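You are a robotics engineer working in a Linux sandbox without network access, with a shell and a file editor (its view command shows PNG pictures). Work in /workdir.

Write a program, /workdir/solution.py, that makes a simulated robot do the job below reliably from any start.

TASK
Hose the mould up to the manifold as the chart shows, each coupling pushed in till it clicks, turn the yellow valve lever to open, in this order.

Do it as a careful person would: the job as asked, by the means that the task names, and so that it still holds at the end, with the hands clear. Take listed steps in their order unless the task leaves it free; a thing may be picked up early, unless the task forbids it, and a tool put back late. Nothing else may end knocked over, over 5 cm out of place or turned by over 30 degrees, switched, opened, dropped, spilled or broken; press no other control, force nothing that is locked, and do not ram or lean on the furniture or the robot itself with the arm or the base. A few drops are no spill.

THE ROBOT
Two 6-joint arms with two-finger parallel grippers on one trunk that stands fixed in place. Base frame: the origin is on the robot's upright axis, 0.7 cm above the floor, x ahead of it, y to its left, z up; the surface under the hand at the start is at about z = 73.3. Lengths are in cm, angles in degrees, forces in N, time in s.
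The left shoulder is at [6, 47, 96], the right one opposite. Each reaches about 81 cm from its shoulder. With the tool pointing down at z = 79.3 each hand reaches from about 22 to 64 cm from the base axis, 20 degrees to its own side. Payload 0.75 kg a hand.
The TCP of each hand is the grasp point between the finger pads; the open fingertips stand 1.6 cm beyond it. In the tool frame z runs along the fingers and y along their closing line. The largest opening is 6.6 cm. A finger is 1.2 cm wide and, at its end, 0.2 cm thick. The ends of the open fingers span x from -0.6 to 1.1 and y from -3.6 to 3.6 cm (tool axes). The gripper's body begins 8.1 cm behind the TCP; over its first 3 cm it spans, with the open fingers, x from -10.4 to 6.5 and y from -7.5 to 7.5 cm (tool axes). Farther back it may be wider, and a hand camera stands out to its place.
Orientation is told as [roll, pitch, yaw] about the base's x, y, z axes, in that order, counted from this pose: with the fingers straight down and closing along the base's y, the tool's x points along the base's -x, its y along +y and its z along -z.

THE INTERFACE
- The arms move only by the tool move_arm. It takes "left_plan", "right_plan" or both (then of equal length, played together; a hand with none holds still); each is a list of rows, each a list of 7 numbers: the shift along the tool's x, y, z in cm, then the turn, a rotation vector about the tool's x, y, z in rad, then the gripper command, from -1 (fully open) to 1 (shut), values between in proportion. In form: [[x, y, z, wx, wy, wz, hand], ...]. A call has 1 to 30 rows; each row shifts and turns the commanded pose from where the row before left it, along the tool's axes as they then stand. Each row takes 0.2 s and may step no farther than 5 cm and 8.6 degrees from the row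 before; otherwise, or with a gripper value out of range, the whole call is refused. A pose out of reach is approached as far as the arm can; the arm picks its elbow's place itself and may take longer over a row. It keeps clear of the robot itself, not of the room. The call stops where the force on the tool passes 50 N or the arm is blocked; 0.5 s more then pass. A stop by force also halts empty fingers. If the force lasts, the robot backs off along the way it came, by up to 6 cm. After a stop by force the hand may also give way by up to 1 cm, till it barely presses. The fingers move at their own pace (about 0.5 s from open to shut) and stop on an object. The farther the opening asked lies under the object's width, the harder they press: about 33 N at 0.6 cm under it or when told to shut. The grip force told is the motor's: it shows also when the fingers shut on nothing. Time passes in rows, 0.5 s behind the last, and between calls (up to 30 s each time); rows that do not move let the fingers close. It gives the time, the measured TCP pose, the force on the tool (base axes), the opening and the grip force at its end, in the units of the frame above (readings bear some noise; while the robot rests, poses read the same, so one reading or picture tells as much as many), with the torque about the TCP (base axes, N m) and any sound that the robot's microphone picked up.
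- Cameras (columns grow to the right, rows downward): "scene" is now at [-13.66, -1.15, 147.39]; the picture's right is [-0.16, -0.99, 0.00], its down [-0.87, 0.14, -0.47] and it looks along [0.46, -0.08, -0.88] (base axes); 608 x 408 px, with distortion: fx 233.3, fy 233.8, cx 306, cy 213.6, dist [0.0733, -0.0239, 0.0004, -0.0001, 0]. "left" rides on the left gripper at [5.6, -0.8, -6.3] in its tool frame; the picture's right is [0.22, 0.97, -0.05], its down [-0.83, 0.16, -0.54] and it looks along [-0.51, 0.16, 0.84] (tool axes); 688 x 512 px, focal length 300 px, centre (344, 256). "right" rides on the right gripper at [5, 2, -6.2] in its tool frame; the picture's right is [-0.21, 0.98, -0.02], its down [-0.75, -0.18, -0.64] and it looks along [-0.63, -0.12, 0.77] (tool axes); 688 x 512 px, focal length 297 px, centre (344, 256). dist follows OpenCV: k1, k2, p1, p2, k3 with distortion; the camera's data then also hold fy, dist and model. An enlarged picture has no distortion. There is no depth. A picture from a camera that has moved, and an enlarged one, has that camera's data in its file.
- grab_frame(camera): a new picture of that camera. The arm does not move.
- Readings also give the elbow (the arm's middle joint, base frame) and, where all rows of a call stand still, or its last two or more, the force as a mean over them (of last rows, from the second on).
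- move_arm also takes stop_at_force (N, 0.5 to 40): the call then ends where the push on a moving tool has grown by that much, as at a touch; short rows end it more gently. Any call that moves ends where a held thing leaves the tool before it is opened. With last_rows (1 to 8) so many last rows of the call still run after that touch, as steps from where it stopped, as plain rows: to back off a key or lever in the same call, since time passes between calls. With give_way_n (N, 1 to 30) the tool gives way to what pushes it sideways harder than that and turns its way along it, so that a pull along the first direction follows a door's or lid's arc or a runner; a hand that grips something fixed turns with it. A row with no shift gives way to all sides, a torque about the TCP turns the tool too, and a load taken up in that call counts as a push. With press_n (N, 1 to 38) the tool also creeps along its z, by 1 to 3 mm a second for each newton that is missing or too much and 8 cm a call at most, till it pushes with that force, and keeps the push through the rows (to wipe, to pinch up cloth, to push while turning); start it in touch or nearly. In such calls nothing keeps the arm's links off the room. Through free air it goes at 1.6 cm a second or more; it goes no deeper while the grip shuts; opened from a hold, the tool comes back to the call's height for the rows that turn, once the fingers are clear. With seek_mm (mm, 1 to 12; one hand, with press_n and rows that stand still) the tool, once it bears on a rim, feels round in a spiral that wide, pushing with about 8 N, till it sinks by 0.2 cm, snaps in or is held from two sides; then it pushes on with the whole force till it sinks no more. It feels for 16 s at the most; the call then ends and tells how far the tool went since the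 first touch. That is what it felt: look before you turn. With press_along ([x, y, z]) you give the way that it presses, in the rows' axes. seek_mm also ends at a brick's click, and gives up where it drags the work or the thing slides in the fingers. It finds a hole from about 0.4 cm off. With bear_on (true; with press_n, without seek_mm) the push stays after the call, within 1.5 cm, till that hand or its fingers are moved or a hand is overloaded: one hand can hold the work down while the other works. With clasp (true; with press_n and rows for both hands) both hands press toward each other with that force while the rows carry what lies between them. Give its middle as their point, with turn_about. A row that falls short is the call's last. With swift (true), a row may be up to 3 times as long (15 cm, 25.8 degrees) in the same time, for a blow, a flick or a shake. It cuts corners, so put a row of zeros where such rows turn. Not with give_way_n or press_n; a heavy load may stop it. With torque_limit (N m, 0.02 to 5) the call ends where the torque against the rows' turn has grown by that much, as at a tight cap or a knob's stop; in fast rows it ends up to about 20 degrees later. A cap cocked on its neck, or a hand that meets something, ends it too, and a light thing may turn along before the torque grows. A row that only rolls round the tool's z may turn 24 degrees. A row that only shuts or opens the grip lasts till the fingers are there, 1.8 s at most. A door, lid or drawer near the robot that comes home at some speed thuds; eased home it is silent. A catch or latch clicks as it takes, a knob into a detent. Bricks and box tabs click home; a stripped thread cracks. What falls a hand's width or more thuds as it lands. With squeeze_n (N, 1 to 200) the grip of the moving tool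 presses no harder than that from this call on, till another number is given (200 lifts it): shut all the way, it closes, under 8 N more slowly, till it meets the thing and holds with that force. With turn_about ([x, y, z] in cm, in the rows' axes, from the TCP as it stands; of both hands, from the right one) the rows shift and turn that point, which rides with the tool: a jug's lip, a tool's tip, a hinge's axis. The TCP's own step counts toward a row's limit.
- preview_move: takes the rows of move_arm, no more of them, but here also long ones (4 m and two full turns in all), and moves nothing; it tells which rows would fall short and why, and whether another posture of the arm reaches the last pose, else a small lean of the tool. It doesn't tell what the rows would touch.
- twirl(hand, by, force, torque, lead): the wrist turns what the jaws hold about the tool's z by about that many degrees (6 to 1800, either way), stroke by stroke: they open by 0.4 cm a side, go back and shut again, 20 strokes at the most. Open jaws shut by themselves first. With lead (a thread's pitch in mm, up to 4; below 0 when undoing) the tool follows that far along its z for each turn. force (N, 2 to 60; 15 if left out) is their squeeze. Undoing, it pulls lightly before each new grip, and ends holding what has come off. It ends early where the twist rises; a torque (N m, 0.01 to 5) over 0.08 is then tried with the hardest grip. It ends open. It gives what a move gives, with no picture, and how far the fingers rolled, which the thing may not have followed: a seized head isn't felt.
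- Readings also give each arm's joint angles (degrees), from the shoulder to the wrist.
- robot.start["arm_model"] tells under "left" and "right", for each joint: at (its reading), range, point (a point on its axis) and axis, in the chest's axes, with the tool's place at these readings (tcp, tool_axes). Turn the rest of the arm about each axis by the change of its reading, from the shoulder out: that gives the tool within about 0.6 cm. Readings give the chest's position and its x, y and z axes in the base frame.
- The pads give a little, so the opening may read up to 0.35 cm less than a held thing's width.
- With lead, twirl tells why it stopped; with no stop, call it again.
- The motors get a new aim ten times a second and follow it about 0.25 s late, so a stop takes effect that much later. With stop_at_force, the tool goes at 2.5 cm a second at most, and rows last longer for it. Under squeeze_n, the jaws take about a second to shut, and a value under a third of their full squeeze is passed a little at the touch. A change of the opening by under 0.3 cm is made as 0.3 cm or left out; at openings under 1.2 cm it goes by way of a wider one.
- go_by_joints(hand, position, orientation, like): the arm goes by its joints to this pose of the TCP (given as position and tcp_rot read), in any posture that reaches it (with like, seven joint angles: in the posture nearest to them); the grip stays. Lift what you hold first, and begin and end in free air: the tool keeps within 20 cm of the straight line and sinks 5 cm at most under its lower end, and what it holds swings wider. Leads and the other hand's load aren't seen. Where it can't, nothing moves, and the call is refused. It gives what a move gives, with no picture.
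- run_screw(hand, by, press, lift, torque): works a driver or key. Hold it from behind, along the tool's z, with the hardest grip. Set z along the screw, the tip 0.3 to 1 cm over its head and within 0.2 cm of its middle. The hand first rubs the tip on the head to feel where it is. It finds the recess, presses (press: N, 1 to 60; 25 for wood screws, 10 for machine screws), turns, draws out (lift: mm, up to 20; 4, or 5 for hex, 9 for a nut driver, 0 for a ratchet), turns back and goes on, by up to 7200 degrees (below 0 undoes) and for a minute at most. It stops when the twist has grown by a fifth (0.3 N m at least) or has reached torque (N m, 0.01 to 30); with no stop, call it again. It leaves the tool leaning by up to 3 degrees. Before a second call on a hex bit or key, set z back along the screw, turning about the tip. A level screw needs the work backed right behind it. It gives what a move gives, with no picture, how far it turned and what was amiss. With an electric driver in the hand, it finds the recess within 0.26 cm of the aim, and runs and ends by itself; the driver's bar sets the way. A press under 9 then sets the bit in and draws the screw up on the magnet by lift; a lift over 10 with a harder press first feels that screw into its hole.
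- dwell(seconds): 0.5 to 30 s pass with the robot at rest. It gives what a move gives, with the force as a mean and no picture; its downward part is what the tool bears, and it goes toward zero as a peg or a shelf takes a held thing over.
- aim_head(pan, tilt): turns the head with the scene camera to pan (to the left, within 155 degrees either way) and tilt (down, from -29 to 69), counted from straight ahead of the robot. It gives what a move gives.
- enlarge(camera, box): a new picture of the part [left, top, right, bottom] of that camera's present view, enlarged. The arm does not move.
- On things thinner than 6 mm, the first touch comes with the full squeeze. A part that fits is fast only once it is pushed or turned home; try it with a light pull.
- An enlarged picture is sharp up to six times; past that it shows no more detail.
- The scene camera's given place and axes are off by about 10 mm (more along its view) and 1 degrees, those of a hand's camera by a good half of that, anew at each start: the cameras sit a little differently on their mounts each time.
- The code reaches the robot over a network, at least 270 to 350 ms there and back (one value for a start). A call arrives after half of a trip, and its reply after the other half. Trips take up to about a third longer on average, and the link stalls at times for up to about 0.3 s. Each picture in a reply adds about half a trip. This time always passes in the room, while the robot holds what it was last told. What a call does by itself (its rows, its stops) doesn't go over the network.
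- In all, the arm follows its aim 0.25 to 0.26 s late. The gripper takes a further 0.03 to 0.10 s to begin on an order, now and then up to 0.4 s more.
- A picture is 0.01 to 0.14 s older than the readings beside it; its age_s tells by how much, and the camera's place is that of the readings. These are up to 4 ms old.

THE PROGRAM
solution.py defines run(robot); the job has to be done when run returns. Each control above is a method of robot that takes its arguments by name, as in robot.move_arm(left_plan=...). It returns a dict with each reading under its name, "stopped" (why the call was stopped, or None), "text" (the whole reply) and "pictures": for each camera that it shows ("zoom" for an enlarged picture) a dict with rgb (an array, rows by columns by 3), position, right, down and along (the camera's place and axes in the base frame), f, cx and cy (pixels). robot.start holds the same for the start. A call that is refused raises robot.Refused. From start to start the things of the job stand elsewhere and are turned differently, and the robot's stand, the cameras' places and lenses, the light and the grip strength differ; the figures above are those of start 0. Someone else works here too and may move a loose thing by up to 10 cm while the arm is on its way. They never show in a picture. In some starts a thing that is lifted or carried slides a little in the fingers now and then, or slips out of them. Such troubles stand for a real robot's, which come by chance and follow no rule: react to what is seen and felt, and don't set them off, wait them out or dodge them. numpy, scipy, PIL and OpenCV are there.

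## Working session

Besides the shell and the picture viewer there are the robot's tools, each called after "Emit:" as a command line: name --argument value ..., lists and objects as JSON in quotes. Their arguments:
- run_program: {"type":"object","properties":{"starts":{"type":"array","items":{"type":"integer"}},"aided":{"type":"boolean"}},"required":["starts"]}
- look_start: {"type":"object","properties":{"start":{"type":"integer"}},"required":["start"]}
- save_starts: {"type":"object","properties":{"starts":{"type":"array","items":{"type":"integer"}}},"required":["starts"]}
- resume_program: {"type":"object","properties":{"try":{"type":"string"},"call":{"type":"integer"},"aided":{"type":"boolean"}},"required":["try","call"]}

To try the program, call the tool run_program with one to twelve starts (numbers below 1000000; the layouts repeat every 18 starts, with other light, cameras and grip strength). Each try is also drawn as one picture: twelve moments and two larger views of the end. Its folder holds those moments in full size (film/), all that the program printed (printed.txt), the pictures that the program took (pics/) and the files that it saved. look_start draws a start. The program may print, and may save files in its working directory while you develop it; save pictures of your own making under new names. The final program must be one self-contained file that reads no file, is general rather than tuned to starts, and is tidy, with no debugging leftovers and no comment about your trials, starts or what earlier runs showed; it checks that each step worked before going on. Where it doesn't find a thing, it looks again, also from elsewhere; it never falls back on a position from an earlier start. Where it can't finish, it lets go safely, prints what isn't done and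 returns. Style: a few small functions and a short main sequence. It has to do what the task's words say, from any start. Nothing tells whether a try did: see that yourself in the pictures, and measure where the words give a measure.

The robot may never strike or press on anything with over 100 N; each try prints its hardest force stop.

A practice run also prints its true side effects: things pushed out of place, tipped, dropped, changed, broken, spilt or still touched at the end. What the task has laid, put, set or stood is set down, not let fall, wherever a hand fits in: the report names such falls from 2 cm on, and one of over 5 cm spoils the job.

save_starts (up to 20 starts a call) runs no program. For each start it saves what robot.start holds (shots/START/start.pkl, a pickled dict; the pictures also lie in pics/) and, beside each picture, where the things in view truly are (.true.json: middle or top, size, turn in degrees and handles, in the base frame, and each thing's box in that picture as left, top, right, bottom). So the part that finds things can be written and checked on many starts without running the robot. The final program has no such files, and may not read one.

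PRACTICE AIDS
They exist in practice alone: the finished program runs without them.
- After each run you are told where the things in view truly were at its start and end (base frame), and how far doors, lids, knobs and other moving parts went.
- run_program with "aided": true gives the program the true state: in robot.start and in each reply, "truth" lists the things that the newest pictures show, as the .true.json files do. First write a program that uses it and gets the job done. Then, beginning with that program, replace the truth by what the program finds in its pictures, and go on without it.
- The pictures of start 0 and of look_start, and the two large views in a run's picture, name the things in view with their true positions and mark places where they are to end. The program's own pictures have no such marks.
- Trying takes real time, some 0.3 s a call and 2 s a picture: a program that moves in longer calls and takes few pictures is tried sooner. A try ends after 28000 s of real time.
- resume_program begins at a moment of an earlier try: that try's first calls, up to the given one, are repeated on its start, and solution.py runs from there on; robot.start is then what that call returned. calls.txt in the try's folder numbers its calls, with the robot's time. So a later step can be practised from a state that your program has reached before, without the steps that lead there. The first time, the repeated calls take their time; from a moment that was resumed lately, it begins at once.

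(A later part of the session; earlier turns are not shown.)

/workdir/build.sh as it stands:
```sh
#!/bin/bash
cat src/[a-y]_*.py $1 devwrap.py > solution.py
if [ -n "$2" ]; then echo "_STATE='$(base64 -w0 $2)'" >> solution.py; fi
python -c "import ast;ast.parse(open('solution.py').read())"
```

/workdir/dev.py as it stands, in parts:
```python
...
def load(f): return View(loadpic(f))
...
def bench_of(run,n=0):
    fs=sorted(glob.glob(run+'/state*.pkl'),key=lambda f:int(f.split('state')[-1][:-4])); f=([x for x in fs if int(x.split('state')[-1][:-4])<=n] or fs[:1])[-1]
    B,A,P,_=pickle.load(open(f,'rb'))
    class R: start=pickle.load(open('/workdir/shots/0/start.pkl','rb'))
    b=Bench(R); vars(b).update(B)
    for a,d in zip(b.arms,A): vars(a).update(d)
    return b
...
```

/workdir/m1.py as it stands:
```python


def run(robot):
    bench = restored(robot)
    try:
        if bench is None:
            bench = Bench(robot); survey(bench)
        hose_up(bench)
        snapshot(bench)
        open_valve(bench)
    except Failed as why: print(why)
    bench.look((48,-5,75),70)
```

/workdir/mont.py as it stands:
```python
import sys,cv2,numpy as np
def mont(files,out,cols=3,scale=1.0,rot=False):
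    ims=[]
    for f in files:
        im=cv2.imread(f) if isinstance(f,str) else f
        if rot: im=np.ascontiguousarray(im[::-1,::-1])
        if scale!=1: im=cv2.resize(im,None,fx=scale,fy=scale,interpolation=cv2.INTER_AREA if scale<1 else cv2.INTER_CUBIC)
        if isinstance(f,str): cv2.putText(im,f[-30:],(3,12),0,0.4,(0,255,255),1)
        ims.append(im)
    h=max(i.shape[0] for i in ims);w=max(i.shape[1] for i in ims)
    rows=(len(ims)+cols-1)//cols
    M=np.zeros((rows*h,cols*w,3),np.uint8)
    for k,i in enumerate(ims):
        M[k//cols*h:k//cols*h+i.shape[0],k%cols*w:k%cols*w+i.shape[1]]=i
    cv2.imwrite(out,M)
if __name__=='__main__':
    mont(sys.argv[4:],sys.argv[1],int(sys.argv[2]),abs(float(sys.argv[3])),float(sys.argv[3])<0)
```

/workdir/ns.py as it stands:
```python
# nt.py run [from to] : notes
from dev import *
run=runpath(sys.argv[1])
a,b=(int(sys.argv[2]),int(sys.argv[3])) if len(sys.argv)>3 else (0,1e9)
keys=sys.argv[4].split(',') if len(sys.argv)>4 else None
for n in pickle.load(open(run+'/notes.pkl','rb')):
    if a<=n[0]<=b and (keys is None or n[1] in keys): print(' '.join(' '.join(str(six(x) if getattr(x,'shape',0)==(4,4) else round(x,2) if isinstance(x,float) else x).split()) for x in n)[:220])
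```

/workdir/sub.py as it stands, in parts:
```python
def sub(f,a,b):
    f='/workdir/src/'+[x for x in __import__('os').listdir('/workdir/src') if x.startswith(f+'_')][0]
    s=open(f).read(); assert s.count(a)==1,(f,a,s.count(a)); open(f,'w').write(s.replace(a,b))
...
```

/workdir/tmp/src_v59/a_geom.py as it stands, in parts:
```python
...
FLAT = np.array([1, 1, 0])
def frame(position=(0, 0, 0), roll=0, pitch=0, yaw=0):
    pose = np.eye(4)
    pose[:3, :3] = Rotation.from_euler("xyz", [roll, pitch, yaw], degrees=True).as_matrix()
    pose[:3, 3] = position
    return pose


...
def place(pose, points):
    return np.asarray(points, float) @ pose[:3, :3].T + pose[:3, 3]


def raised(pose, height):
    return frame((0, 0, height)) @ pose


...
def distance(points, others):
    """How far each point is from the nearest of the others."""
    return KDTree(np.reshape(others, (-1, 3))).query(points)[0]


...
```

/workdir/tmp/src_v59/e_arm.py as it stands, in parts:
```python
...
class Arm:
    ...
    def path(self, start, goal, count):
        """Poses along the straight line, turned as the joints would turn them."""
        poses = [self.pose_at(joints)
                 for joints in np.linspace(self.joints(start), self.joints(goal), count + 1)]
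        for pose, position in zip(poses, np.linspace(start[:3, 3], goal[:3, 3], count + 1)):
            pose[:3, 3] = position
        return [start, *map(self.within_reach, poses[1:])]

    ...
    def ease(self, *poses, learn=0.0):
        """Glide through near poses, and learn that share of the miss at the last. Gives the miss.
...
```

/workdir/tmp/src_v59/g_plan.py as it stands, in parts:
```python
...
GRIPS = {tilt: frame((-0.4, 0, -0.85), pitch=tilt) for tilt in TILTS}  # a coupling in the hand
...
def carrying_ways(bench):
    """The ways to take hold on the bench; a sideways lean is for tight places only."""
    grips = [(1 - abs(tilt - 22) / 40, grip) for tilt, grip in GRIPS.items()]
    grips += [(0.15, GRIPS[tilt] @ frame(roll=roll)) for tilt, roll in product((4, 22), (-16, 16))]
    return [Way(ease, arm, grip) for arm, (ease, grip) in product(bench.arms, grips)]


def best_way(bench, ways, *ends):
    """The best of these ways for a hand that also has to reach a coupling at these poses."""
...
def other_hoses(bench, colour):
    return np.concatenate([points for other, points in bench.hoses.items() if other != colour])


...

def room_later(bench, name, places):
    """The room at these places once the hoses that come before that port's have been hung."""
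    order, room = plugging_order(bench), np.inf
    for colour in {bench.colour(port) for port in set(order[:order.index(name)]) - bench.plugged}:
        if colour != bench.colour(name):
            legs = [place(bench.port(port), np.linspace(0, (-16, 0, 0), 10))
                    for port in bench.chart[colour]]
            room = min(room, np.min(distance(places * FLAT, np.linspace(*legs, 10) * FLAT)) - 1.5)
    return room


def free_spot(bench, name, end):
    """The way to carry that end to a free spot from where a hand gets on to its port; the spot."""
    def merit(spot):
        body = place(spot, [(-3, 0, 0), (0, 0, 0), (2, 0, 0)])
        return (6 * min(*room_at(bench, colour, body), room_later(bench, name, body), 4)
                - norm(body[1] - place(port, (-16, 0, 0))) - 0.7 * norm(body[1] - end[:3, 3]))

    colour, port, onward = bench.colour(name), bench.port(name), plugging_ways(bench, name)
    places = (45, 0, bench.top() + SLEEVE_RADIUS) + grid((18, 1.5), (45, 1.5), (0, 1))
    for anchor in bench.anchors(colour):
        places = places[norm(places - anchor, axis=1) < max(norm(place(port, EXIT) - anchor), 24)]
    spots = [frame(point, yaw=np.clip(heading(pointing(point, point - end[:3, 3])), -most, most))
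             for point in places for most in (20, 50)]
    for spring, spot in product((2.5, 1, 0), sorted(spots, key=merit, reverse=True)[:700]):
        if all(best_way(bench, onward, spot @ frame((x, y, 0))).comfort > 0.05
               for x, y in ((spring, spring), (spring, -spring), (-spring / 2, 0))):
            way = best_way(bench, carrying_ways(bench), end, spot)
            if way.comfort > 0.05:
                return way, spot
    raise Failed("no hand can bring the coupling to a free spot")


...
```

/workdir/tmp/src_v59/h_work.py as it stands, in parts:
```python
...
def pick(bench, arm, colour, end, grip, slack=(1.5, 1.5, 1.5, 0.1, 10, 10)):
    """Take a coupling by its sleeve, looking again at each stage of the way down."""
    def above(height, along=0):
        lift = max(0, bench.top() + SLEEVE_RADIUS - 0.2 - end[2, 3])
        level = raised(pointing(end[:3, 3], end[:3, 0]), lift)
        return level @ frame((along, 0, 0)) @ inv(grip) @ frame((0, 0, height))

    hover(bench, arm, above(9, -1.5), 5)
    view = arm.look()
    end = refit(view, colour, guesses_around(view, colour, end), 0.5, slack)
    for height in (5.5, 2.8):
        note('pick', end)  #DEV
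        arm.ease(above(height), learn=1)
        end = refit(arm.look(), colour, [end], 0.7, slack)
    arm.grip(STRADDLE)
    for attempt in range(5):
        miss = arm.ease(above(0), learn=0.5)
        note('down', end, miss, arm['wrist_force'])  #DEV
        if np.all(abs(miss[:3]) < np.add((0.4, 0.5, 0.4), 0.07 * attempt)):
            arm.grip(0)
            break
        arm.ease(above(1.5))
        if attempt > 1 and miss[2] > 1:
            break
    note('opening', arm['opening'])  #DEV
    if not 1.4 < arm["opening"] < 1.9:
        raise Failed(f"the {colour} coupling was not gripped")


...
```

```bash
cd /workdir && cat > t55.py <<'E'
from dev import *
np.set_printoptions(precision=1)
R=[]
for run in sorted(glob.glob('/workdir/runs/0[56][0-9]_*')):
    if int(run[14:17])<53 or not os.path.exists(run+'/notes.pkl'): continue
    N=pickle.load(open(run+'/notes.pkl','rb')); S=[i for i,n in enumerate(N) if n[1]=='SNAP']
    for a,c in zip(S,S[1:]):
        G={n[1]:n for n in N[a:c]}; D=[n for n in N[a:c] if n[1]=='down']
        if not D or 'PLAN' not in G: continue
        b=bench_of(run,N[c][0]); e=D[0][2]; o=place(inv(e),other_hoses(b,G['PLAN'][2])); o=o[o[:,2]<1]
        if not len(o): continue
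        d=[norm((o-(0,y,0))*FLAT,axis=1) for y in(1.8,-1.8)]; k=int(d[1].min()<d[0].min())
        R.append((d[k].min(),f"{run[14:17]} {run[23:]} {N[a][0]} {o[d[k].argmin()]} n{len(D)} {D[0][3][:3]} {norm(D[0][4]):.0f}N {G.get('opening',[0]*3)[2]}",len(D)>2 and norm(D[0][4])>10 or not 1.4<G.get('opening',[0]*3)[2]<1.9))
print(len(R))
for d,s,bad in sorted(R):
    if d<1.6 or bad: print(f'{d:.1f}',s,'BAD'*int(bad))
E
python t55.py
```

```text
397
0.1 053 85 294 [-0.1  1.8  0. ] n3 [-0.1 -0.   0.5] 11N 1.68 BAD
0.1 058 203 213 [ 0.1 -1.8 -0.2] n3 [0.  0.1 0.5] 18N 1.68 BAD
0.1 056 184 235 [ 0.1 -1.7 -0.2] n1 [0.  0.  0.2] 10N 2.07 BAD
0.1 056 184 218 [-0.1 -1.8 -0.3] n1 [-0.1  0.1  0.3] 11N 1.95 BAD
0.1 059 248 309 [ 0.1  1.8 -0.2] n2 [-0.1  0.   0.5] 17N 1.68 
0.2 053 104 300 [ 0.1 -1.9 -0.1] n3 [-0.1  0.2  0.6] 16N 2.05 BAD
0.2 056 184 266 [ 0.2 -1.7 -0.3] n1 [ 0.  -0.1  0.2] 8N 1.99 BAD
0.2 053 85 277 [0.  1.6 0. ] n1 [-0.1  0.1  0.3] 6N 2.19 BAD
0.3 053 75 260 [ 0.2 -1.7 -0.2] n2 [-0.   0.2  0.5] 12N 1.67 
0.3 062 122 360 [-0.3  1.8 -0.4] n2 [-0.3  0.9  1.4] 23N 0 BAD
0.3 056 184 283 [ 0.3 -1.8 -0.3] n1 [0.1 0.2 0.3] 9N 1.64 
0.3 053 86 100 [-0.3 -1.9 -0.4] n1 [-0.1  0.   0.2] 6N 1.84 
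0.3 058 201 269 [ 0.3 -2.  -0.2] n2 [-0.2  0.1  0.5] 11N 1.68 
0.4 062 122 380 [-0.3  2.  -0.4] n1 [-0.  -0.2  0.2] 9N 1.66 
0.4 056 187 185 [ 0.2  2.2 -0.2] n3 [-0.1 -0.   0.5] 25N 1.75 BAD
0.5 056 194 101 [-0.3 -2.1 -0.4] n2 [-0.1 -0.1  0.4] 12N 1.66 
0.5 053 77 208 [-0.5 -1.7 -0.3] n3 [-0.2  0.1  0.5] 22N 1.89 BAD
0.5 062 122 304 [-0.4  2.  -0.3] n3 [-0.3  1.3  1.3] 23N 3.49 BAD
0.5 059 229 248 [-0.5  2.  -0.1] n1 [0.2 0.  0.2] 17N 1.68 
0.6 056 180 99 [-0.6 -1.8 -0.4] n1 [-0.1 -0.2  0.4] 18N 1.66 
0.6 059 248 101 [-0.2 -2.4 -0.3] n1 [0. 0. 0.] 5N 1.64 
0.6 062 122 325 [-0.5  2.2 -0.3] n3 [-0.3  1.1  1.4] 25N 3.48 BAD
0.7 062 122 269 [-0.6  2.  -0.3] n3 [-0.3  1.2  1.4] 20N 3.41 BAD
0.7 059 248 270 [-0.6  2.1 -0.3] n5 [0.1 0.9 1.2] 22N 3.44 BAD
0.7 059 266 100 [-0.7 -1.8 -0.3] n1 [-0.1 -0.   0.2] 6N 1.67 
0.8 062 122 244 [-0.8  1.6 -0.3] n5 [0.4 0.8 0.7] 19N 3.31 BAD
0.8 058 230 118 [-0.7 -2.3 -0.2] n1 [0.1 0.1 0. ] 4N 1.7 
0.9 058 215 224 [-0.8 -2.2  0.4] n1 [-0.1  0.2 -0.1] 8N 1.65 
0.9 053 75 344 [-0.  -2.7 -0.1] n1 [-0.2  0.4 -0.1] 8N 1.67 
0.9 056 193 259 [ 0.7 -2.4 -0.2] n1 [0.1 0.1 0.1] 5N 1.65 
1.0 058 202 115 [-0.1 -2.8 -0.3] n1 [-0.  0.  0.] 9N 1.65 
1.0 053 90 100 [-0.8 -2.4 -0.3] n1 [ 0.2 -0.1  0.2] 8N 1.65 
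1.2 059 229 282 [-1.2  1.8 -0.4] n1 [-0.   0.1  0.1] 5N 1.68 
1.2 062 122 100 [-0.8 -2.7 -0.4] n1 [ 0.  -0.   0.1] 5N 1.66 
1.3 059 248 245 [-1.3  1.8 -0.2] n5 [0.2 0.6 0.8] 19N 3.38 BAD
1.3 058 199 103 [-1.3 -1.9 -0.7] n1 [ 0.2 -0.   0.2] 4N 1.66 
1.3 053 104 101 [-1.3 -1.9 -0.4] n1 [0. 0. 0.] 5N 1.66 
1.4 057 194 383 [-1.3  2.2 -0.6] n1 [ 0.  -0.4  0.1] 6N 1.69 
1.4 059 247 251 [-1.4 -2.1 -0.5] n1 [-0.   0.   0.2] 10N 1.65 
1.5 056 194 491 [-0.4  3.3 -0. ] n1 [-0.2  0.1 -0. ] 9N 1.66 
1.5 059 237 285 [-1.1  2.9 -0.3] n1 [ 0.1 -0.1 -0. ] 4N 1.65 
1.6 058 212 100 [-1.1 -2.9 -0.4] n1 [ 0.1 -0.2 -0. ] 5N 1.65 
1.6 056 192 255 [-0.3 -3.3 -0.3] n3 [-0.1  0.2  1.4] 7N 1.65 
1.6 053 104 244 [-1.6  1.7 -0.3] n5 [0.3 0.4 0.7] 21N 1.7 BAD
18.3 062 120 47 [-16.8  -9.1  -0.4] n4 [-0.3 -1.   0.5] 15N 1.7 BAD
```

```bash
cd /workdir && cat > tmp/ed.py <<'E'
from sub import *
sub('h','''        return level @ frame((along, 0, 0)) @ inv(grip) @ frame((0, 0, height))
''','''        aside = dodge(bench, colour, level)
        return level @ frame((along, aside, 0)) @ inv(grip) @ frame((0, 0, height))
''')
sub('h','''        arm.ease(above(1.5))
        if attempt > 1 and miss[2] > 1:
            break
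''','''        resistance = norm(arm["wrist_force"])
        arm.ease(above(1.5 if resistance < 15 else 2.8))
        if resistance > 30:
            break
''')
sub('g','''def room_later(''','''def dodge(bench, colour, end):
    """How far to its left to straddle a coupling, so that no finger lands on a hose beside it."""
    landings = place(end, [(0, 1.8, -0.3), (0, -1.8, -0.3)])
    left, right = distance(landings, other_hoses(bench, colour)).clip(max=1.9)
    return np.clip(left - right, -0.6, 0.6)


def room_later(''')
sub('g','''    for spring, spot in product((2.5, 1, 0),''','''    easiest = best_way(bench, carrying_ways(bench), end).comfort
    ways = [way for way in carrying_ways(bench) if way.comfort > 0.35 * easiest]
    for spring, spot in product((2.5, 1, 0),''')
sub('g','''best_way(bench, carrying_ways(bench), end, spot)''','''best_way(bench, ways, end, spot)''')
sub('g','''    grips += [(0.15, GRIPS[tilt] @ frame(roll=roll)) for tilt, roll in product((4, 22), (-16, 16))]
''','''    grips += [(0.15, raised(GRIPS[tilt], -0.2) @ frame(roll=roll))
              for tilt, roll in product((4, 22), (-16, 16))]
''')
E
PYTHONPATH=. python tmp/ed.py && sed -i 's/\bdodge(/sidestep(/' src/g_plan.py src/h_work.py && ./build.sh m1.py runs/062_start122/state244.pkl; ls runs/062_start122/state*; cat devwrap.py | head -50
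```

```text
runs/062_start122/state100.pkl
runs/062_start122/state121.pkl
runs/062_start122/state154.pkl
runs/062_start122/state188.pkl
runs/062_start122/state210.pkl
runs/062_start122/state244.pkl
runs/062_start122/state269.pkl
runs/062_start122/state290.pkl
runs/062_start122/state304.pkl
runs/062_start122/state325.pkl
runs/062_start122/state346.pkl
runs/062_start122/state360.pkl
runs/062_start122/state380.pkl
runs/062_start122/state415.pkl
runs/062_start122/state432.pkl
runs/062_start122/state446.pkl
runs/062_start122/state47.pkl
runs/062_start122/state480.pkl
runs/062_start122/state482.pkl
runs/062_start122/state67.pkl


import pickle as _pk
class _Spy:
    def __init__(s,r): s._r=r; s.start=r.start; s.Refused=r.Refused; s.log=[]; s.last=r.start; s.n=0; s.truth=r.start.get('truth')
    def __getattr__(s,name):
        f=getattr(s._r,name)
        def g(**k):
            r=f(**k); s.n+=1
            slim=lambda d:{a:b for a,b in d.items() if a not in('pictures','arm_model')}
            if 'time' in r: s.last=r
            if r.get('pictures'): s.truth=r.get('truth'); s.log.append((k['camera'],'pic',k,{**slim(s.last),'truth':s.truth,'n':s.n}))
            else: s.log.append((name,'call',k,{**slim(r),'n':s.n}))
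            return r
        return g
_run=run
def run(robot):
    global SPY
    SPY=_Spy(robot); np.set_printoptions(precision=2,suppress=True,linewidth=200)
    try: _run(SPY)
    finally:
        _pk.dump(SPY.log,open('log.pkl','wb')); _pk.dump(_notes,open('notes.pkl','wb'))
        open('notes.txt','w').write('\n'.join(' '.join(' '.join(str(six(x) if getattr(x,'shape',0)==(4,4) else round(x,2) if isinstance(x,float) else x).split()) for x in n) for n in _notes)+'\n')
_notes=[]
def six(T): return np.r_[T[:3,3],Rotation.from_matrix(T[:3,:3]).as_euler('xyz',degrees=True)]
def note(*a): _notes.append((SPY.n,*a))
def truths(colour): return [(t['centre'],t['yaw']+90,t.get('tilt')) for t in SPY.truth or [] if t['name']==colour+' coupling']
def snapshot(b):
    keep=lambda o:{k:v for k,v in vars(o).items() if k not in('robot','reply','arms')}
    _pk.dump((keep(b),[keep(a) for a in b.arms],{k:{**{x:y for x,y in p.items() if x!='rgb'},'shape':np.shape(p['rgb'])} for k,p in SPY.start['pictures'].items()},SPY.n),open(f'state{SPY.n}.pkl','wb')); note('SNAP')
def restored(robot):
    if '_STATE' not in globals(): return None
    import base64
    B,A,P,SPY.n=_pk.loads(base64.b64decode(_STATE)); robot.start={**robot.start,'pictures':{k:{**p,'rgb':np.zeros(p['shape'],np.uint8)} for k,p in P.items()}}
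    b=Bench(robot); vars(b).update(B)
    for a,d in zip(b.arms,A): vars(a).update(d)
    return b
```

Emit:
resume_program --try "runs/062_start122" --call 244 --aided true

```text
start 122: the program ran to its end; ended at 673 s after 128 calls; force stops 0; side effects: none; picture: runs/063_start122/film.png
truly, at the start (base frame, cm): black hose middle [24.5, 27.0, 74.4]; black coupling middle [37.2, 24.9, 74.7], turned -119.0 degrees; black coupling middle [28.0, 16.5, 74.7], turned -129.0 degrees; red hose middle [29.8, 0.3, 74.3]; red coupling middle [38.8, 15.6, 74.7], turned -61.0 degrees; red coupling middle [41.5, -6.0, 74.7], turned -57.0 degrees; blue hose middle [28.0, -35.1, 74.4]; blue coupling middle [38.6, -34.7, 74.7], turned -131.0 degrees; blue coupling middle [36.7, -44.6, 74.7], turned -109.0 degrees; yellow valve lever middle [49.3, 8.0, 83.8], turned to 0.0 degrees (shut 0.0, open 90.0); steel mould middle [55.0, -17.0, 79.1], turned -103.0 degrees
truly, at the end (base frame, cm): black hose middle [36.7, -12.6, 77.0]; black coupling middle [47.0, -12.3, 79.4], turned -104.0 degrees; black coupling middle [45.7, -17.8, 79.4], turned -103.0 degrees; red hose middle [35.8, -5.7, 78.4]; red coupling middle [45.1, 10.1, 79.4], turned -91.0 degrees; red coupling middle [44.5, -23.2, 79.4], turned -103.0 degrees; blue hose middle [36.1, -1.6, 76.9]; blue coupling middle [44.8, 3.7, 79.4], turned -92.0 degrees; blue coupling middle [48.3, -6.9, 79.4], turned -101.0 degrees; yellow valve lever middle [53.7, 3.4, 83.8], turned to 90.0 degrees (shut 0.0, open 90.0)
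truly, parts that move: yellow valve lever turns from 0 (shut) to 90 (open) degrees: 0 at the start, 0 to 90 on the way, 90 at the end
```

```bash
cd /workdir && python ns.py 63.122 0 999 down,opening | cut -c1-160; ./build.sh m1.py runs/056_start184/state218.pkl
```

```text
256 down [ 34.79 -23.77 74.97 0.12 3.3 -56.1 ] [ 0.21 0.06 0.09 0. -0. -0.01] [1.0, 1.3, 9.2]
257 opening 1.67
290 down [ 34.59 -20.7 74.97 -0.17 1.69 -52.13] [ 0.1 -0.01 -0. 0. -0. -0.01] [1.5, 2.5, 4.5]
291 opening 1.66
```

Emit:
resume_program --try "runs/056_start184" --call 218 --aided true

```text
start 184: the program ran to its end; ended at 656 s after 148 calls; force stops 0; side effects: none; picture: runs/064_start184/film.png
truly, at the start (base frame, cm): black hose middle [31.3, 11.2, 74.6]; black coupling middle [42.6, 17.0, 74.9], turned -88.0 degrees; black coupling middle [40.1, 2.1, 74.9], turned -110.0 degrees; red hose middle [30.7, -18.4, 74.5]; red coupling middle [41.3, -5.1, 74.9], turned -72.0 degrees; red coupling middle [42.2, -25.7, 74.9], turned -67.0 degrees; blue hose middle [27.8, -25.3, 74.8]; blue coupling middle [40.3, -20.1, 74.9], turned -97.0 degrees; blue coupling middle [35.9, -35.5, 74.9], turned -109.0 degrees; yellow valve lever middle [52.6, 3.2, 84.0], turned to 0.0 degrees (shut 0.0, open 90.0); steel mould middle [56.8, -22.1, 79.3], turned -77.0 degrees
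truly, at the end (base frame, cm): black hose middle [38.3, -26.6, 78.0]; black coupling middle [47.5, -21.4, 79.6], turned -78.0 degrees; black coupling middle [48.9, -26.9, 79.6], turned -76.0 degrees; red hose middle [42.4, -14.8, 80.2]; red coupling middle [48.2, 4.8, 79.6], turned 96.0 degrees; red coupling middle [50.2, -32.2, 79.6], turned -78.0 degrees; blue hose middle [37.2, -10.1, 79.3]; blue coupling middle [46.3, -15.9, 79.6], turned 104.0 degrees; blue coupling middle [48.6, -1.6, 79.6], turned -84.0 degrees; yellow valve lever middle [57.4, -0.9, 84.0], turned to 90.0 degrees (shut 0.0, open 90.0); red tape gun middle [35.1, 76.1, 76.9], turned 9.0 degrees
truly, parts that move: yellow valve lever turns from 0 (shut) to 90 (open) degrees: 0 at the start, 0 to 90 on the way, 90 at the end
```

```bash
cd /workdir && python ns.py 64.184 0 999 down,opening | cut -c1-160; ./build.sh m1.py runs/062_start122/state304.pkl
```

```text
230 down [ 33.52 -17.38 75.27 -0.07 4.51 -72.55] [-0.05 0. 0.36 0. 0. -0. ] [-2.1, -1.2, 12.4]
231 opening 1.68
260 opening 0.62
274 opening 0.66
292 down [ 32.13 -17.45 75.08 0.19 2.1 -42.82] [-0.09 0.03 -0.05 0.01 -0. -0. ] [1.3, 2.4, 4.6]
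293 opening 1.64
```

Emit:
resume_program --try "runs/062_start122" --call 304 --aided true

```text
start 122: the program ran to its end; ended at 789 s after 132 calls; force stops 0; side effects: none; picture: runs/065_start122/film.png
truly, at the start (base frame, cm): black hose middle [24.5, 27.0, 74.4]; black coupling middle [37.2, 24.9, 74.7], turned -119.0 degrees; black coupling middle [28.0, 16.5, 74.7], turned -129.0 degrees; red hose middle [29.8, 0.3, 74.3]; red coupling middle [38.8, 15.6, 74.7], turned -61.0 degrees; red coupling middle [41.5, -6.0, 74.7], turned -57.0 degrees; blue hose middle [28.0, -35.1, 74.4]; blue coupling middle [38.6, -34.7, 74.7], turned -131.0 degrees; blue coupling middle [36.7, -44.6, 74.7], turned -109.0 degrees; yellow valve lever middle [49.3, 8.0, 83.8], turned to 0.0 degrees (shut 0.0, open 90.0); steel mould middle [55.0, -17.0, 79.1], turned -103.0 degrees
truly, at the end (base frame, cm): black hose middle [36.6, -12.6, 77.0]; black coupling middle [47.0, -12.3, 79.4], turned -104.0 degrees; black coupling middle [45.7, -17.8, 79.4], turned -103.0 degrees; red hose middle [35.8, -5.7, 78.4]; red coupling middle [45.1, 10.1, 79.4], turned -91.0 degrees; red coupling middle [44.5, -23.2, 79.4], turned -103.0 degrees; blue hose middle [36.1, -1.6, 76.9]; blue coupling middle [44.8, 3.7, 79.4], turned -92.0 degrees; blue coupling middle [48.3, -6.9, 79.4], turned -101.0 degrees; yellow valve lever middle [53.7, 3.4, 83.8], turned to 90.0 degrees (shut 0.0, open 90.0)
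truly, parts that move: yellow valve lever turns from 0 (shut) to 90 (open) degrees: 0 at the start, 0 to 90 on the way, 90 at the end
```

```bash
cd /workdir && python ns.py 65.122 0 999 down,opening | cut -c1-160; python su.py 63 64 65; python ns.py 62.124 166 215 run,nudge,push,heard | cut -c1-130
```

```text
316 down [ 27.85 -20.58 75.03 -0.06 6.89 -72.27] [ 0.01 -0.35 0.1 0. -0. -0. ] [-3.7, -2.9, 9.6]
317 opening 1.66
354 down [ 29.48 -18. 74.98 -0.19 1.93 -52.61] [ 0.05 -0.08 -0.04 -0. -0.01 -0. ] [1.1, 1.1, 5.0]
355 opening 1.66
063_start122 @244 1 r1.0 t16 F24 | @278 4 r1.0 t16 F24 | @314 lever [88, 1]
064_start184 @218 1 r1.0 t16 F24 | @252 TUG red r t16 op0.62 | @266 TUG red r t4 op0.66 | @280 4 r1.0 t10 F24 | @316 lever [89, -1]
065_start122 @304 1 r1.0 t16 F28 | @342 4 r1.0 t16 F24 | @378 lever [88, 1]
185 run -1 [-1.5 -0.55 -1.09 23.28 1.03 -0.04] [-10.5, -11.7, 1.9]
188 run -0.6 [-0.63 0.17 -0.03 23.9 -0.02 0.19] [-11.0, -12.4, 2.0]
191 run 0.9 [ 0.23 0.25 -0.39 23.65 0.88 0.42] [-18.1, -17.9, 4.2]
191 nudge 0.23 0.25 -0.39
193 run -0.6 [-0.52 -0.13 -0.11 23.84 -0.23 0.09] [-11.9, -11.7, 2.5]
196 run -0.6 [-0.59 0.06 0.05 24.16 -0.09 -0.13] [-12.8, -12.9, 1.7]
199 run 0.9 [ 0.68 0.07 -0.15 23.51 0.81 -0.22] [-17.6, -18.2, 3.8]
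200 nudge 0.75 0.09 -0.16
201 push 8 [ 0.82 0.1 -0.19 23.43 1.08 0.13] [-25.3, -18.0, 4.8]
202 push 12 [ 0.92 0.07 -0.21 23.14 0.96 0.44] [-27.5, -17.1, 3.5]
203 push 16 [ 0.93 0.07 -0.21 23.14 1.07 0.35] [-34.3, -19.9, 4.7]
204 push 20 [ 0.93 0.06 -0.23 23.02 1.39 -0.03] [-36.9, -19.0, 5.4]
205 push 24 [ 0.94 0.06 -0.23 22.92 1.49 -0.12] [-38.9, -22.7, 5.1]
```

```bash
cd /workdir && ./build.sh m1.py && rm -rf tmp/src_v66 && cp -r src tmp/src_v66
```

```text
(no output)
```

Emit:
run_program --starts '[271,272,273,274,275,277,279,282,283,284,286,287]' --aided true

```text
start 271: the program ran to its end; ended at 761 s after 413 calls; force stops 0; side effects: none; picture: runs/066_start271/film.png
truly, at the start (base frame, cm): black hose middle [37.2, 20.5, 73.8]; black coupling middle [48.2, 25.4, 74.1], turned -89.0 degrees; black coupling middle [46.9, 16.0, 74.1], turned -84.0 degrees; red hose middle [32.4, -0.3, 73.7]; red coupling middle [44.8, 10.4, 74.1], turned -99.0 degrees; red coupling middle [39.9, -17.9, 74.1], turned -126.0 degrees; blue hose middle [35.3, -17.4, 74.0]; blue coupling middle [43.9, -24.3, 74.1], turned -170.0 degrees; blue coupling middle [33.7, -30.7, 74.1], turned -160.0 degrees; yellow valve lever middle [55.3, 10.6, 83.2], turned to 0.0 degrees (shut 0.0, open 90.0); steel mould middle [60.8, -14.6, 78.5], turned -90.0 degrees
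truly, at the end (base frame, cm): black hose middle [41.7, -14.6, 76.9]; black coupling middle [51.9, -11.8, 78.8], turned -91.0 degrees; black coupling middle [52.0, -17.5, 78.8], turned -89.0 degrees; red hose middle [43.3, -5.6, 78.3]; red coupling middle [50.9, 12.3, 78.8], turned -86.0 degrees; red coupling middle [52.0, -23.0, 78.9], turned -91.0 degrees; blue hose middle [40.9, -0.4, 76.7]; blue coupling middle [51.2, 6.0, 78.8], turned -89.0 degrees; blue coupling middle [51.8, -6.3, 78.7], turned -88.0 degrees; yellow valve lever middle [60.0, 6.3, 83.2], turned to 90.0 degrees (shut 0.0, open 90.0)
truly, parts that move: yellow valve lever turns from 0 (shut) to 90 (open) degrees: 0 at the start, 0 to 90 on the way, 90 at the end

start 272: the program ran to its end; ended at 597 s after 328 calls; force stops 0; side effects: none; picture: runs/066_start272/film.png
truly, at the start (base frame, cm): black hose middle [36.5, 12.3, 75.1]; black coupling middle [43.1, 22.6, 75.4], turned -59.0 degrees; black coupling middle [48.3, 11.4, 75.4], turned -67.0 degrees; red hose middle [25.0, -6.8, 75.0]; red coupling middle [39.3, 5.2, 75.4], turned -81.0 degrees; red coupling middle [31.5, -22.8, 75.4], turned -115.0 degrees; blue hose middle [32.5, -47.1, 75.1]; blue coupling middle [35.8, -35.1, 75.4], turned -52.0 degrees; blue coupling middle [45.3, -45.1, 75.4], turned -48.0 degrees; yellow valve lever middle [53.0, 0.2, 84.5], turned to 0.0 degrees (shut 0.0, open 90.0); steel mould middle [59.0, -26.0, 79.8], turned -99.0 degrees
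truly, at the end (base frame, cm): black hose middle [40.1, -23.1, 78.3]; black coupling middle [50.7, -21.9, 80.1], turned -99.0 degrees; black coupling middle [49.8, -27.4, 80.1], turned -98.0 degrees; red hose middle [40.7, -14.8, 79.5]; red coupling middle [48.8, 2.3, 80.1], turned -93.0 degrees; red coupling middle [49.0, -32.9, 80.1], turned -99.0 degrees; blue hose middle [39.6, -10.3, 77.7]; blue coupling middle [48.4, -4.0, 80.1], turned -93.0 degrees; blue coupling middle [51.5, -16.4, 80.1], turned -98.0 degrees; yellow valve lever middle [57.2, -4.5, 84.5], turned to 90.0 degrees (shut 0.0, open 90.0); red tape gun middle [45.2, 74.7, 77.4], turned 2.0 degrees
truly, parts that move: yellow valve lever turns from 0 (shut) to 90 (open) degrees: 0 at the start, 0 to 90 on the way, 90 at the end

start 273: the program ran to its end; ended at 812 s after 436 calls; force stops 0; side effects: none; picture: runs/066_start273/film.png
truly, at the start (base frame, cm): black hose middle [28.6, 33.6, 73.7]; black coupling middle [36.4, 26.2, 74.1], turned -157.0 degrees; black coupling middle [31.8, 23.6, 74.1], turned -138.0 degrees; red hose middle [25.4, -1.5, 73.7]; red coupling middle [33.8, 7.4, 74.1], turned -101.0 degrees; red coupling middle [38.5, -4.8, 74.1], turned -52.0 degrees; blue hose middle [26.8, -23.6, 73.7]; blue coupling middle [35.9, -23.3, 74.1], turned -130.0 degrees; blue coupling middle [37.9, -28.4, 74.1], turned -87.0 degrees; yellow valve lever middle [51.6, 15.5, 83.2], turned to 0.0 degrees (shut 0.0, open 90.0); steel mould middle [57.0, -9.2, 78.5], turned -79.0 degrees
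truly, at the end (base frame, cm): black hose middle [38.5, -13.3, 76.5]; black coupling middle [47.8, -8.2, 78.8], turned -79.0 degrees; black coupling middle [48.8, -13.8, 78.7], turned -78.0 degrees; red hose middle [42.0, -1.0, 78.9]; red coupling middle [47.5, 17.8, 78.8], turned -94.0 degrees; red coupling middle [50.0, -19.2, 78.8], turned -80.0 degrees; blue hose middle [36.5, 4.2, 76.7]; blue coupling middle [46.8, 11.5, 78.7], turned -96.0 degrees; blue coupling middle [46.7, -2.7, 78.8], turned -79.0 degrees; yellow valve lever middle [55.6, 10.5, 83.2], turned to 90.0 degrees (shut 0.0, open 90.0)
truly, parts that move: yellow valve lever turns from 0 (shut) to 90 (open) degrees: 0 at the start, 0 to 90 on the way, 90 at the end

start 274: the program ran to its end; ended at 1300 s after 670 calls; force stops 0; side effects: none; picture: runs/066_start274/film.png
truly, at the start (base frame, cm): black hose middle [31.3, 11.1, 74.6]; black coupling middle [42.6, 17.0, 74.9], turned -88.0 degrees; black coupling middle [40.2, 2.0, 74.9], turned -110.0 degrees; red hose middle [30.7, -18.3, 74.5]; red coupling middle [41.3, -5.2, 74.9], turned -73.0 degrees; red coupling middle [42.2, -25.7, 74.9], turned -67.0 degrees; blue hose middle [27.8, -25.3, 74.8]; blue coupling middle [40.3, -20.1, 74.9], turned -98.0 degrees; blue coupling middle [36.0, -35.5, 74.9], turned -108.0 degrees; yellow valve lever middle [52.6, 3.2, 84.0], turned to 0.0 degrees (shut 0.0, open 90.0); steel mould middle [56.8, -22.1, 79.3], turned -77.0 degrees
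truly, at the end (base frame, cm): black hose middle [38.1, -26.6, 78.8]; black coupling middle [47.5, -21.4, 79.6], turned -77.0 degrees; black coupling middle [48.8, -26.9, 79.6], turned -76.0 degrees; red hose middle [41.8, -14.8, 79.3]; red coupling middle [50.2, -32.2, 79.6], turned 101.0 degrees; red coupling middle [48.2, 4.7, 79.6], turned 97.0 degrees; blue hose middle [37.3, -9.8, 78.6]; blue coupling middle [46.2, -15.9, 79.5], turned 105.0 degrees; blue coupling middle [48.7, -1.6, 79.6], turned -85.0 degrees; yellow valve lever middle [57.4, -0.7, 84.0], turned to 87.6 degrees (shut 0.0, open 90.0); red tape gun middle [35.1, 76.1, 76.9], turned 9.0 degrees
truly, parts that move: yellow valve lever turns from 0 (shut) to 90 (open) degrees: 0 at the start, 0 to 87.6 on the way, 87.6 at the end

start 275: the program ran to its end; ended at 719 s after 396 calls; force stops 0; side effects: none; picture: runs/066_start275/film.png
truly, at the start (base frame, cm): black hose middle [31.5, 29.2, 74.6]; black coupling middle [43.7, 31.3, 74.9], turned -111.0 degrees; black coupling middle [37.5, 18.0, 74.9], turned -123.0 degrees; red hose middle [26.5, -10.9, 74.5]; red coupling middle [34.4, 4.3, 74.9], turned -65.0 degrees; red coupling middle [40.1, -20.0, 74.9], turned -82.0 degrees; blue hose middle [33.4, -26.8, 75.0]; blue coupling middle [43.8, -26.3, 75.0], turned -126.0 degrees; blue coupling middle [42.9, -34.6, 74.9], turned -101.0 degrees; yellow valve lever middle [46.5, 6.8, 84.0], turned to 0.0 degrees (shut 0.0, open 90.0); steel mould middle [62.3, -11.4, 79.3], turned -55.0 degrees
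truly, at the end (base frame, cm): black hose middle [46.8, -22.5, 77.6]; black coupling middle [53.5, -14.2, 79.6], turned -56.0 degrees; black coupling middle [56.7, -18.8, 79.6], turned -55.0 degrees; red hose middle [45.2, -9.6, 79.9]; red coupling middle [42.1, 8.6, 79.6], turned -87.0 degrees; red coupling middle [59.9, -23.3, 79.6], turned -56.0 degrees; blue hose middle [37.3, -7.9, 77.3]; blue coupling middle [50.3, -9.6, 79.6], turned 125.0 degrees; blue coupling middle [42.2, 2.3, 79.6], turned -88.0 degrees; yellow valve lever middle [51.0, 2.4, 84.0], turned to 90.0 degrees (shut 0.0, open 90.0); red tape gun middle [33.8, 80.7, 76.9], turned 5.0 degrees
truly, parts that move: yellow valve lever turns from 0 (shut) to 90 (open) degrees: 0 at the start, 0 to 90 on the way, 90 at the end

start 277: the program ran to its end; ended at 716 s after 389 calls; force stops 0; side effects: none; picture: runs/066_start277/film.png
truly, at the start (base frame, cm): black hose middle [46.6, 13.4, 74.1]; black coupling middle [57.2, 16.5, 74.4], turned -103.0 degrees; black coupling middle [56.6, 7.3, 74.4], turned -96.0 degrees; red hose middle [27.1, -22.9, 74.0]; red coupling middle [32.0, -7.8, 74.4], turned -62.0 degrees; red coupling middle [42.3, -27.3, 74.4], turned -62.0 degrees; blue hose middle [25.0, -36.4, 74.2]; blue coupling middle [27.0, -23.3, 74.5], turned -43.0 degrees; blue coupling middle [39.2, -36.0, 74.4], turned -62.0 degrees; yellow valve lever middle [51.7, 0.0, 83.5], turned to 0.0 degrees (shut 0.0, open 90.0)
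truly, at the end (base frame, cm): black hose middle [49.5, -32.5, 77.8]; black coupling middle [59.4, -28.5, 79.1], turned 129.0 degrees; black coupling middle [56.0, -24.0, 79.1], turned 128.0 degrees; red hose middle [50.1, -17.4, 79.7]; red coupling middle [47.4, 1.8, 79.1], turned -86.0 degrees; red coupling middle [62.8, -32.8, 79.2], turned -53.0 degrees; blue hose middle [40.6, -15.3, 77.3]; blue coupling middle [47.5, -4.6, 79.1], turned -87.0 degrees; blue coupling middle [52.5, -19.6, 79.1], turned -53.0 degrees; yellow valve lever middle [56.3, -4.3, 83.5], turned to 90.0 degrees (shut 0.0, open 90.0); red tape gun middle [37.7, 73.6, 76.4], turned 6.0 degrees
truly, parts that move: yellow valve lever turns from 0 (shut) to 90 (open) degrees: 0 at the start, 0 to 90 on the way, 90 at the end
Port 4: the coupling did not click in port 4.

start 279: the program ran to its end; ended at 573 s after 333 calls; force stops 0; side effects: none; picture: runs/066_start279/film.png
truly, at the start (base frame, cm): black hose middle [37.7, 15.9, 75.5]; black coupling middle [47.1, 19.7, 75.5], turned -96.0 degrees; black coupling middle [49.1, 12.2, 75.5], turned -87.0 degrees; red hose middle [27.2, 3.4, 75.1]; red coupling middle [43.4, 8.7, 75.5], turned -109.0 degrees; red coupling middle [31.0, -12.3, 75.5], turned -122.0 degrees; blue hose middle [34.0, -24.1, 75.1]; blue coupling middle [48.2, -21.5, 75.5], turned -113.0 degrees; blue coupling middle [36.0, -39.1, 75.5], turned -146.0 degrees; yellow valve lever middle [55.1, 0.8, 84.5], turned to 0.0 degrees (shut 0.0, open 90.0)
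truly, at the end (base frame, cm): black hose middle [45.8, -26.4, 78.2]; black coupling middle [55.3, -21.9, 80.2], turned -80.0 degrees; black coupling middle [56.3, -27.4, 80.1], turned -79.0 degrees; red hose middle [47.2, -15.3, 80.3]; red coupling middle [51.0, 3.2, 80.2], turned -95.0 degrees; red coupling middle [57.3, -32.9, 80.2], turned -82.0 degrees; blue hose middle [42.1, -11.2, 77.9]; blue coupling middle [54.2, -16.4, 80.1], turned 100.0 degrees; blue coupling middle [50.3, -3.2, 80.1], turned -95.0 degrees; yellow valve lever middle [59.0, -4.1, 84.5], turned to 90.0 degrees (shut 0.0, open 90.0)
truly, parts that move: yellow valve lever turns from 0 (shut) to 90 (open) degrees: 0 at the start, 0 to 90 on the way, 90 at the end

start 282: the program ran to its end; ended at 838 s after 442 calls; force stops 0; side effects: none; picture: runs/066_start282/film.png
truly, at the start (base frame, cm): black hose middle [42.0, 17.7, 75.4]; black coupling middle [50.5, 20.3, 75.8], turned -104.0 degrees; black coupling middle [53.4, 17.5, 75.8], turned -72.0 degrees; red hose middle [27.3, -9.8, 75.4]; red coupling middle [39.1, 3.0, 75.8], turned -81.0 degrees; red coupling middle [37.6, -22.5, 75.8], turned -97.0 degrees; blue hose middle [31.5, -22.9, 75.7]; blue coupling middle [41.5, -15.9, 75.8], turned -88.0 degrees; blue coupling middle [42.7, -26.4, 75.8], turned -73.0 degrees; yellow valve lever middle [54.0, 3.2, 84.8], turned to 0.0 degrees (shut 0.0, open 90.0); steel mould middle [56.9, -23.5, 80.2], turned -115.0 degrees
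truly, at the end (base frame, cm): black hose middle [39.6, -15.7, 78.7]; black coupling middle [50.1, -17.3, 80.4], turned -116.0 degrees; black coupling middle [47.7, -22.4, 80.4], turned -114.0 degrees; red hose middle [38.4, -8.8, 79.6]; red coupling middle [49.9, 5.6, 80.4], turned -95.0 degrees; red coupling middle [45.4, -27.5, 80.5], turned -115.0 degrees; blue hose middle [41.5, -5.2, 79.3]; blue coupling middle [52.4, -12.2, 80.4], turned -120.0 degrees; blue coupling middle [49.2, -0.8, 80.5], turned -96.0 degrees; yellow valve lever middle [57.9, -1.7, 84.8], turned to 90.0 degrees (shut 0.0, open 90.0)
truly, parts that move: yellow valve lever turns from 0 (shut) to 90 (open) degrees: 0 at the start, 0 to 90 on the way, 90 at the end

start 283: the program ran to its end; ended at 726 s after 407 calls; force stops 1, the hardest at 50 N; side effects: none; picture: runs/066_start283/film.png
truly, at the start (base frame, cm): black hose middle [30.4, 10.6, 74.3]; black coupling middle [40.0, 17.3, 74.7], turned -78.0 degrees; black coupling middle [41.3, 7.6, 74.7], turned -80.0 degrees; red hose middle [25.6, -14.2, 74.3]; red coupling middle [37.5, -6.9, 74.7], turned -114.0 degrees; red coupling middle [35.8, -26.7, 74.7], turned -99.0 degrees; blue hose middle [25.1, -39.5, 74.3]; blue coupling middle [38.6, -36.4, 74.7], turned -101.0 degrees; blue coupling middle [32.4, -45.9, 74.7], turned -83.0 degrees; yellow valve lever middle [50.2, -0.1, 83.7], turned to 0.0 degrees (shut 0.0, open 90.0); steel mould middle [51.8, -23.7, 79.1], turned -63.0 degrees
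truly, at the end (base frame, cm): black hose middle [34.3, -31.3, 78.0]; black coupling middle [42.7, -25.2, 79.3], turned -65.0 degrees; black coupling middle [45.2, -30.2, 79.3], turned -63.0 degrees; red hose middle [40.4, -17.7, 80.1]; red coupling middle [46.0, 1.9, 79.4], turned -89.0 degrees; red coupling middle [47.6, -35.2, 79.4], turned -65.0 degrees; blue hose middle [40.9, -17.9, 81.1]; blue coupling middle [40.2, -20.2, 79.3], turned 119.0 degrees; blue coupling middle [45.8, -4.5, 79.4], turned -89.0 degrees; yellow valve lever middle [54.6, -4.6, 83.7], turned to 90.0 degrees (shut 0.0, open 90.0); red tape gun middle [39.5, 74.1, 76.7], turned 4.0 degrees
truly, parts that move: yellow valve lever turns from 0 (shut) to 90 (open) degrees: 0 at the start, 0 to 90 on the way, 90 at the end
Port FLOW: the right arm was stopped.

start 284: the program ran to its end; ended at 750 s after 407 calls; force stops 0; side effects: none; picture: runs/066_start284/film.png
truly, at the start (base frame, cm): black hose middle [24.5, 27.0, 74.4]; black coupling middle [37.3, 24.9, 74.7], turned -119.0 degrees; black coupling middle [28.0, 16.5, 74.7], turned -129.0 degrees; red hose middle [29.8, 0.3, 74.3]; red coupling middle [38.8, 15.6, 74.7], turned -61.0 degrees; red coupling middle [41.5, -6.0, 74.7], turned -57.0 degrees; blue hose middle [28.0, -35.1, 74.4]; blue coupling middle [38.7, -34.7, 74.7], turned -130.0 degrees; blue coupling middle [36.7, -44.6, 74.7], turned -109.0 degrees; yellow valve lever middle [49.3, 8.0, 83.8], turned to 0.0 degrees (shut 0.0, open 90.0); steel mould middle [55.0, -17.0, 79.1], turned -103.0 degrees
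truly, at the end (base frame, cm): black hose middle [36.7, -12.6, 77.0]; black coupling middle [47.0, -12.3, 79.4], turned -104.0 degrees; black coupling middle [45.7, -17.8, 79.4], turned -103.0 degrees; red hose middle [35.8, -5.7, 78.4]; red coupling middle [45.1, 10.1, 79.4], turned -91.0 degrees; red coupling middle [44.5, -23.2, 79.4], turned -103.0 degrees; blue hose middle [36.2, -1.6, 76.9]; blue coupling middle [44.9, 3.7, 79.4], turned -92.0 degrees; blue coupling middle [48.3, -6.9, 79.4], turned -102.0 degrees; yellow valve lever middle [53.7, 3.4, 83.8], turned to 90.0 degrees (shut 0.0, open 90.0)
truly, parts that move: yellow valve lever turns from 0 (shut) to 90 (open) degrees: 0 at the start, 0 to 90 on the way, 90 at the end
Port 4: the red coupling was not gripped.

start 286: the program ran to its end; ended at 256 s after 135 calls; force stops 5, the hardest at 50 N; side effects: wt black hose is still touched; picture: runs/066_start286/film.png
truly, at the start (base frame, cm): black hose middle [27.8, 10.0, 75.0]; black coupling middle [38.1, 16.2, 75.3], turned -81.0 degrees; black coupling middle [38.1, 7.1, 75.3], turned -75.0 degrees; red hose middle [31.1, -14.2, 74.9]; red coupling middle [39.3, -0.7, 75.3], turned -75.0 degrees; red coupling middle [44.9, -21.9, 75.3], turned -75.0 degrees; blue hose middle [31.3, -39.3, 75.0]; blue coupling middle [36.0, -27.6, 75.3], turned -53.0 degrees; blue coupling middle [40.9, -35.3, 75.3], turned -25.0 degrees; yellow valve lever middle [49.9, 4.7, 84.4], turned to 0.0 degrees (shut 0.0, open 90.0); steel mould middle [58.3, -20.1, 79.7], turned -105.0 degrees
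truly, at the end (base frame, cm): black hose middle [46.1, -13.3, 84.7]; black coupling middle [50.4, -15.0, 80.1], turned -106.0 degrees; black coupling middle [49.0, -20.2, 80.1], turned -111.0 degrees; red hose middle [34.1, -16.6, 77.1]; red coupling middle [39.9, -7.4, 75.3], turned -95.0 degrees; red coupling middle [49.1, -17.5, 81.0], turned -57.0 degrees; blue hose middle [31.3, -39.3, 75.0]; blue coupling middle [36.0, -27.6, 75.3], turned -53.0 degrees; blue coupling middle [40.9, -35.3, 75.3], turned -25.0 degrees; yellow valve lever middle [49.9, 4.7, 84.4], turned to 0.0 degrees (shut 0.0, open 90.0); steel mould middle [58.3, -20.1, 79.7], turned -105.0 degrees; red tape gun middle [31.5, 77.3, 77.3], turned 10.0 degrees; hose chart middle [67.0, 25.6, 88.5], turned -67.0 degrees
truly, parts that move: yellow valve lever turns from 0 (shut) to 90 (open) degrees: 0 at the start, 0 to 0 on the way, 0 at the end
Port RETURN: the right arm was stopped.
the right hand is caught

start 287: the program ran to its end; ended at 704 s after 383 calls; force stops 0; side effects: none; picture: runs/066_start287/film.png
truly, at the start (base frame, cm): black hose middle [24.7, 20.9, 75.0]; black coupling middle [36.2, 21.1, 75.3], turned -110.0 degrees; black coupling middle [33.2, 17.5, 75.3], turned -79.0 degrees; red hose middle [34.0, -14.0, 74.9]; red coupling middle [39.3, 2.7, 75.3], turned -53.0 degrees; red coupling middle [47.8, -19.2, 75.3], turned -55.0 degrees; blue hose middle [33.1, -40.1, 75.0]; blue coupling middle [41.1, -32.3, 75.3], turned -76.0 degrees; blue coupling middle [44.4, -38.5, 75.3], turned -51.0 degrees; yellow valve lever middle [50.5, 8.9, 84.4], turned to 0.0 degrees (shut 0.0, open 90.0); steel mould middle [61.3, -13.1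, 79.7], turned -118.0 degrees
truly, at the end (base frame, cm): black hose middle [44.7, -4.3, 77.4]; black coupling middle [54.8, -6.5, 80.0], turned -119.0 degrees; black coupling middle [52.1, -11.5, 80.0], turned -117.0 degrees; red hose middle [37.8, -1.2, 77.6]; red coupling middle [46.3, 11.3, 80.0], turned -96.0 degrees; red coupling middle [49.5, -16.5, 80.0], turned -116.0 degrees; blue hose middle [42.0, 0.7, 78.0]; blue coupling middle [45.7, 4.9, 80.0], turned -95.0 degrees; blue coupling middle [57.2, -1.6, 80.0], turned -115.0 degrees; yellow valve lever middle [54.5, 4.0, 84.4], turned to 90.0 degrees (shut 0.0, open 90.0)
truly, parts that move: yellow valve lever turns from 0 (shut) to 90 (open) degrees: 0 at the start, 0 to 90 on the way, 90 at the end
```

```bash
cd /workdir && python su.py 66 | sed 's/@[0-9]* [1-4RETFLO]* [lr][01].[0-9] t[0-9]* F[1-3][0-9] |/./g'
```

```text
066_start271 @47 shift black l t28 | . @100 shift black l t28 | . @151 RET l1.0 t16 runs7/2 F20 | @194 shift blue r t22 | . . @280 TUG red r t16 op0.64 | @297 TUG red l t-2 op0.6 | . @346 lever [89, 76, 0]
066_start272 @47 shift black l t28 | . . . . . @238 TUG red r t22 op0.66 | . @288 lever [86, -1]
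066_start273 @47 shift black l t4 | . @101 shift black l t22 | . . @190 shift red r t22 | @210 shift blue r t28 | . @264 TUG blue r t16 | . @311 TUG red l t22 op0.62 | @325 shift red l t4 | . @380 lever [88, 0]
066_start274 . . @129 TUG red r t4 op0.0 | @146 TUG red r t22 op0.0 | @163 TUG red r t22 op0.0 | @180 TUG red r t22 op0.0 | @197 TUG red r t22 op0.0 | @214 RET r0.5 t16 h25 F28 | . @289 TUG blue r t22 op0.6 | . @337 TUG red r t4 op0.24 | @354 TUG red r t10 op0.12 | @371 TUG red r t4 op0.12 | @412 TUG red r t4 op0.06 | @429 TUG red r t4 op0.12 | @446 TUG red r t10 op0.12 | @463 TUG red r t4 op0.16 | @504 TUG red l t4 op0.04 | @521 TUG red r t22 op0.26 | @538 TUG red r t10 op0.36 | @552 shift red r t4 | . @609 lever [87, 55, 2]
066_start275 @47 shift black l t22 | . @107 shift black r t4 | . . . @230 TUG blue r t10 op0.59 | . @278 TUG red r t22 op0.59 | . @327 lever [89, 73, -1]
066_start277 @39 shift black l t28 | . . @125 RET r0.7 t16 h29 F20 | @158 shift red r t22 | . . @243 4 r1.0 t16 F28 FAIL did not click in port 4 | . @328 lever [87, 69, 1]
066_start279 @39 shift black l t28 | . . . . . . @269 lever [90, 1]
066_start282 @47 shift black l t28 | . @100 shift black l t28 | . . . @231 TUG blue l t22 op0.67 | @245 1 r0.8 t10 dn3 [-0.1 0.2 0.5] F28 | @284 TUG red r t-2 op0.63 | @301 4 r1.0 t16 runs27/13 F20 | @397 lever [88, 0]
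066_start283 @39 shift black l t28 | . . . @167 FLO r0.4 t4 STOP FAIL he right arm was stopped | . @228 TUG blue r t22 op0.65 | @242 TUG blue r t-2 op1.24 | . @293 TUG red l t28 op0.65 | @307 TUG red r t-2 op0.65 | . @357 lever [89, -1]
066_start284 @47 shift black l t10 | . @101 shift black l t22 | . . @189 shift red r t22 dn3 [-0.3 0.1 -0. ] op0.95 FAIL coupling was not gripped | @210 shift red r t4 | . . . @336 lever [88, 71, 1]
066_start286 . . @113 shift red r t4 STOP STOP STOP STOP STOP FAIL he right arm was stopped
066_start287 @47 shift black l t28 | . @103 shift black l t28 dn3 [ 0.1 -0. 0.4] | . @164 TUG red l t4 op0.58 | . . . . @326 lever [88, -1]
```

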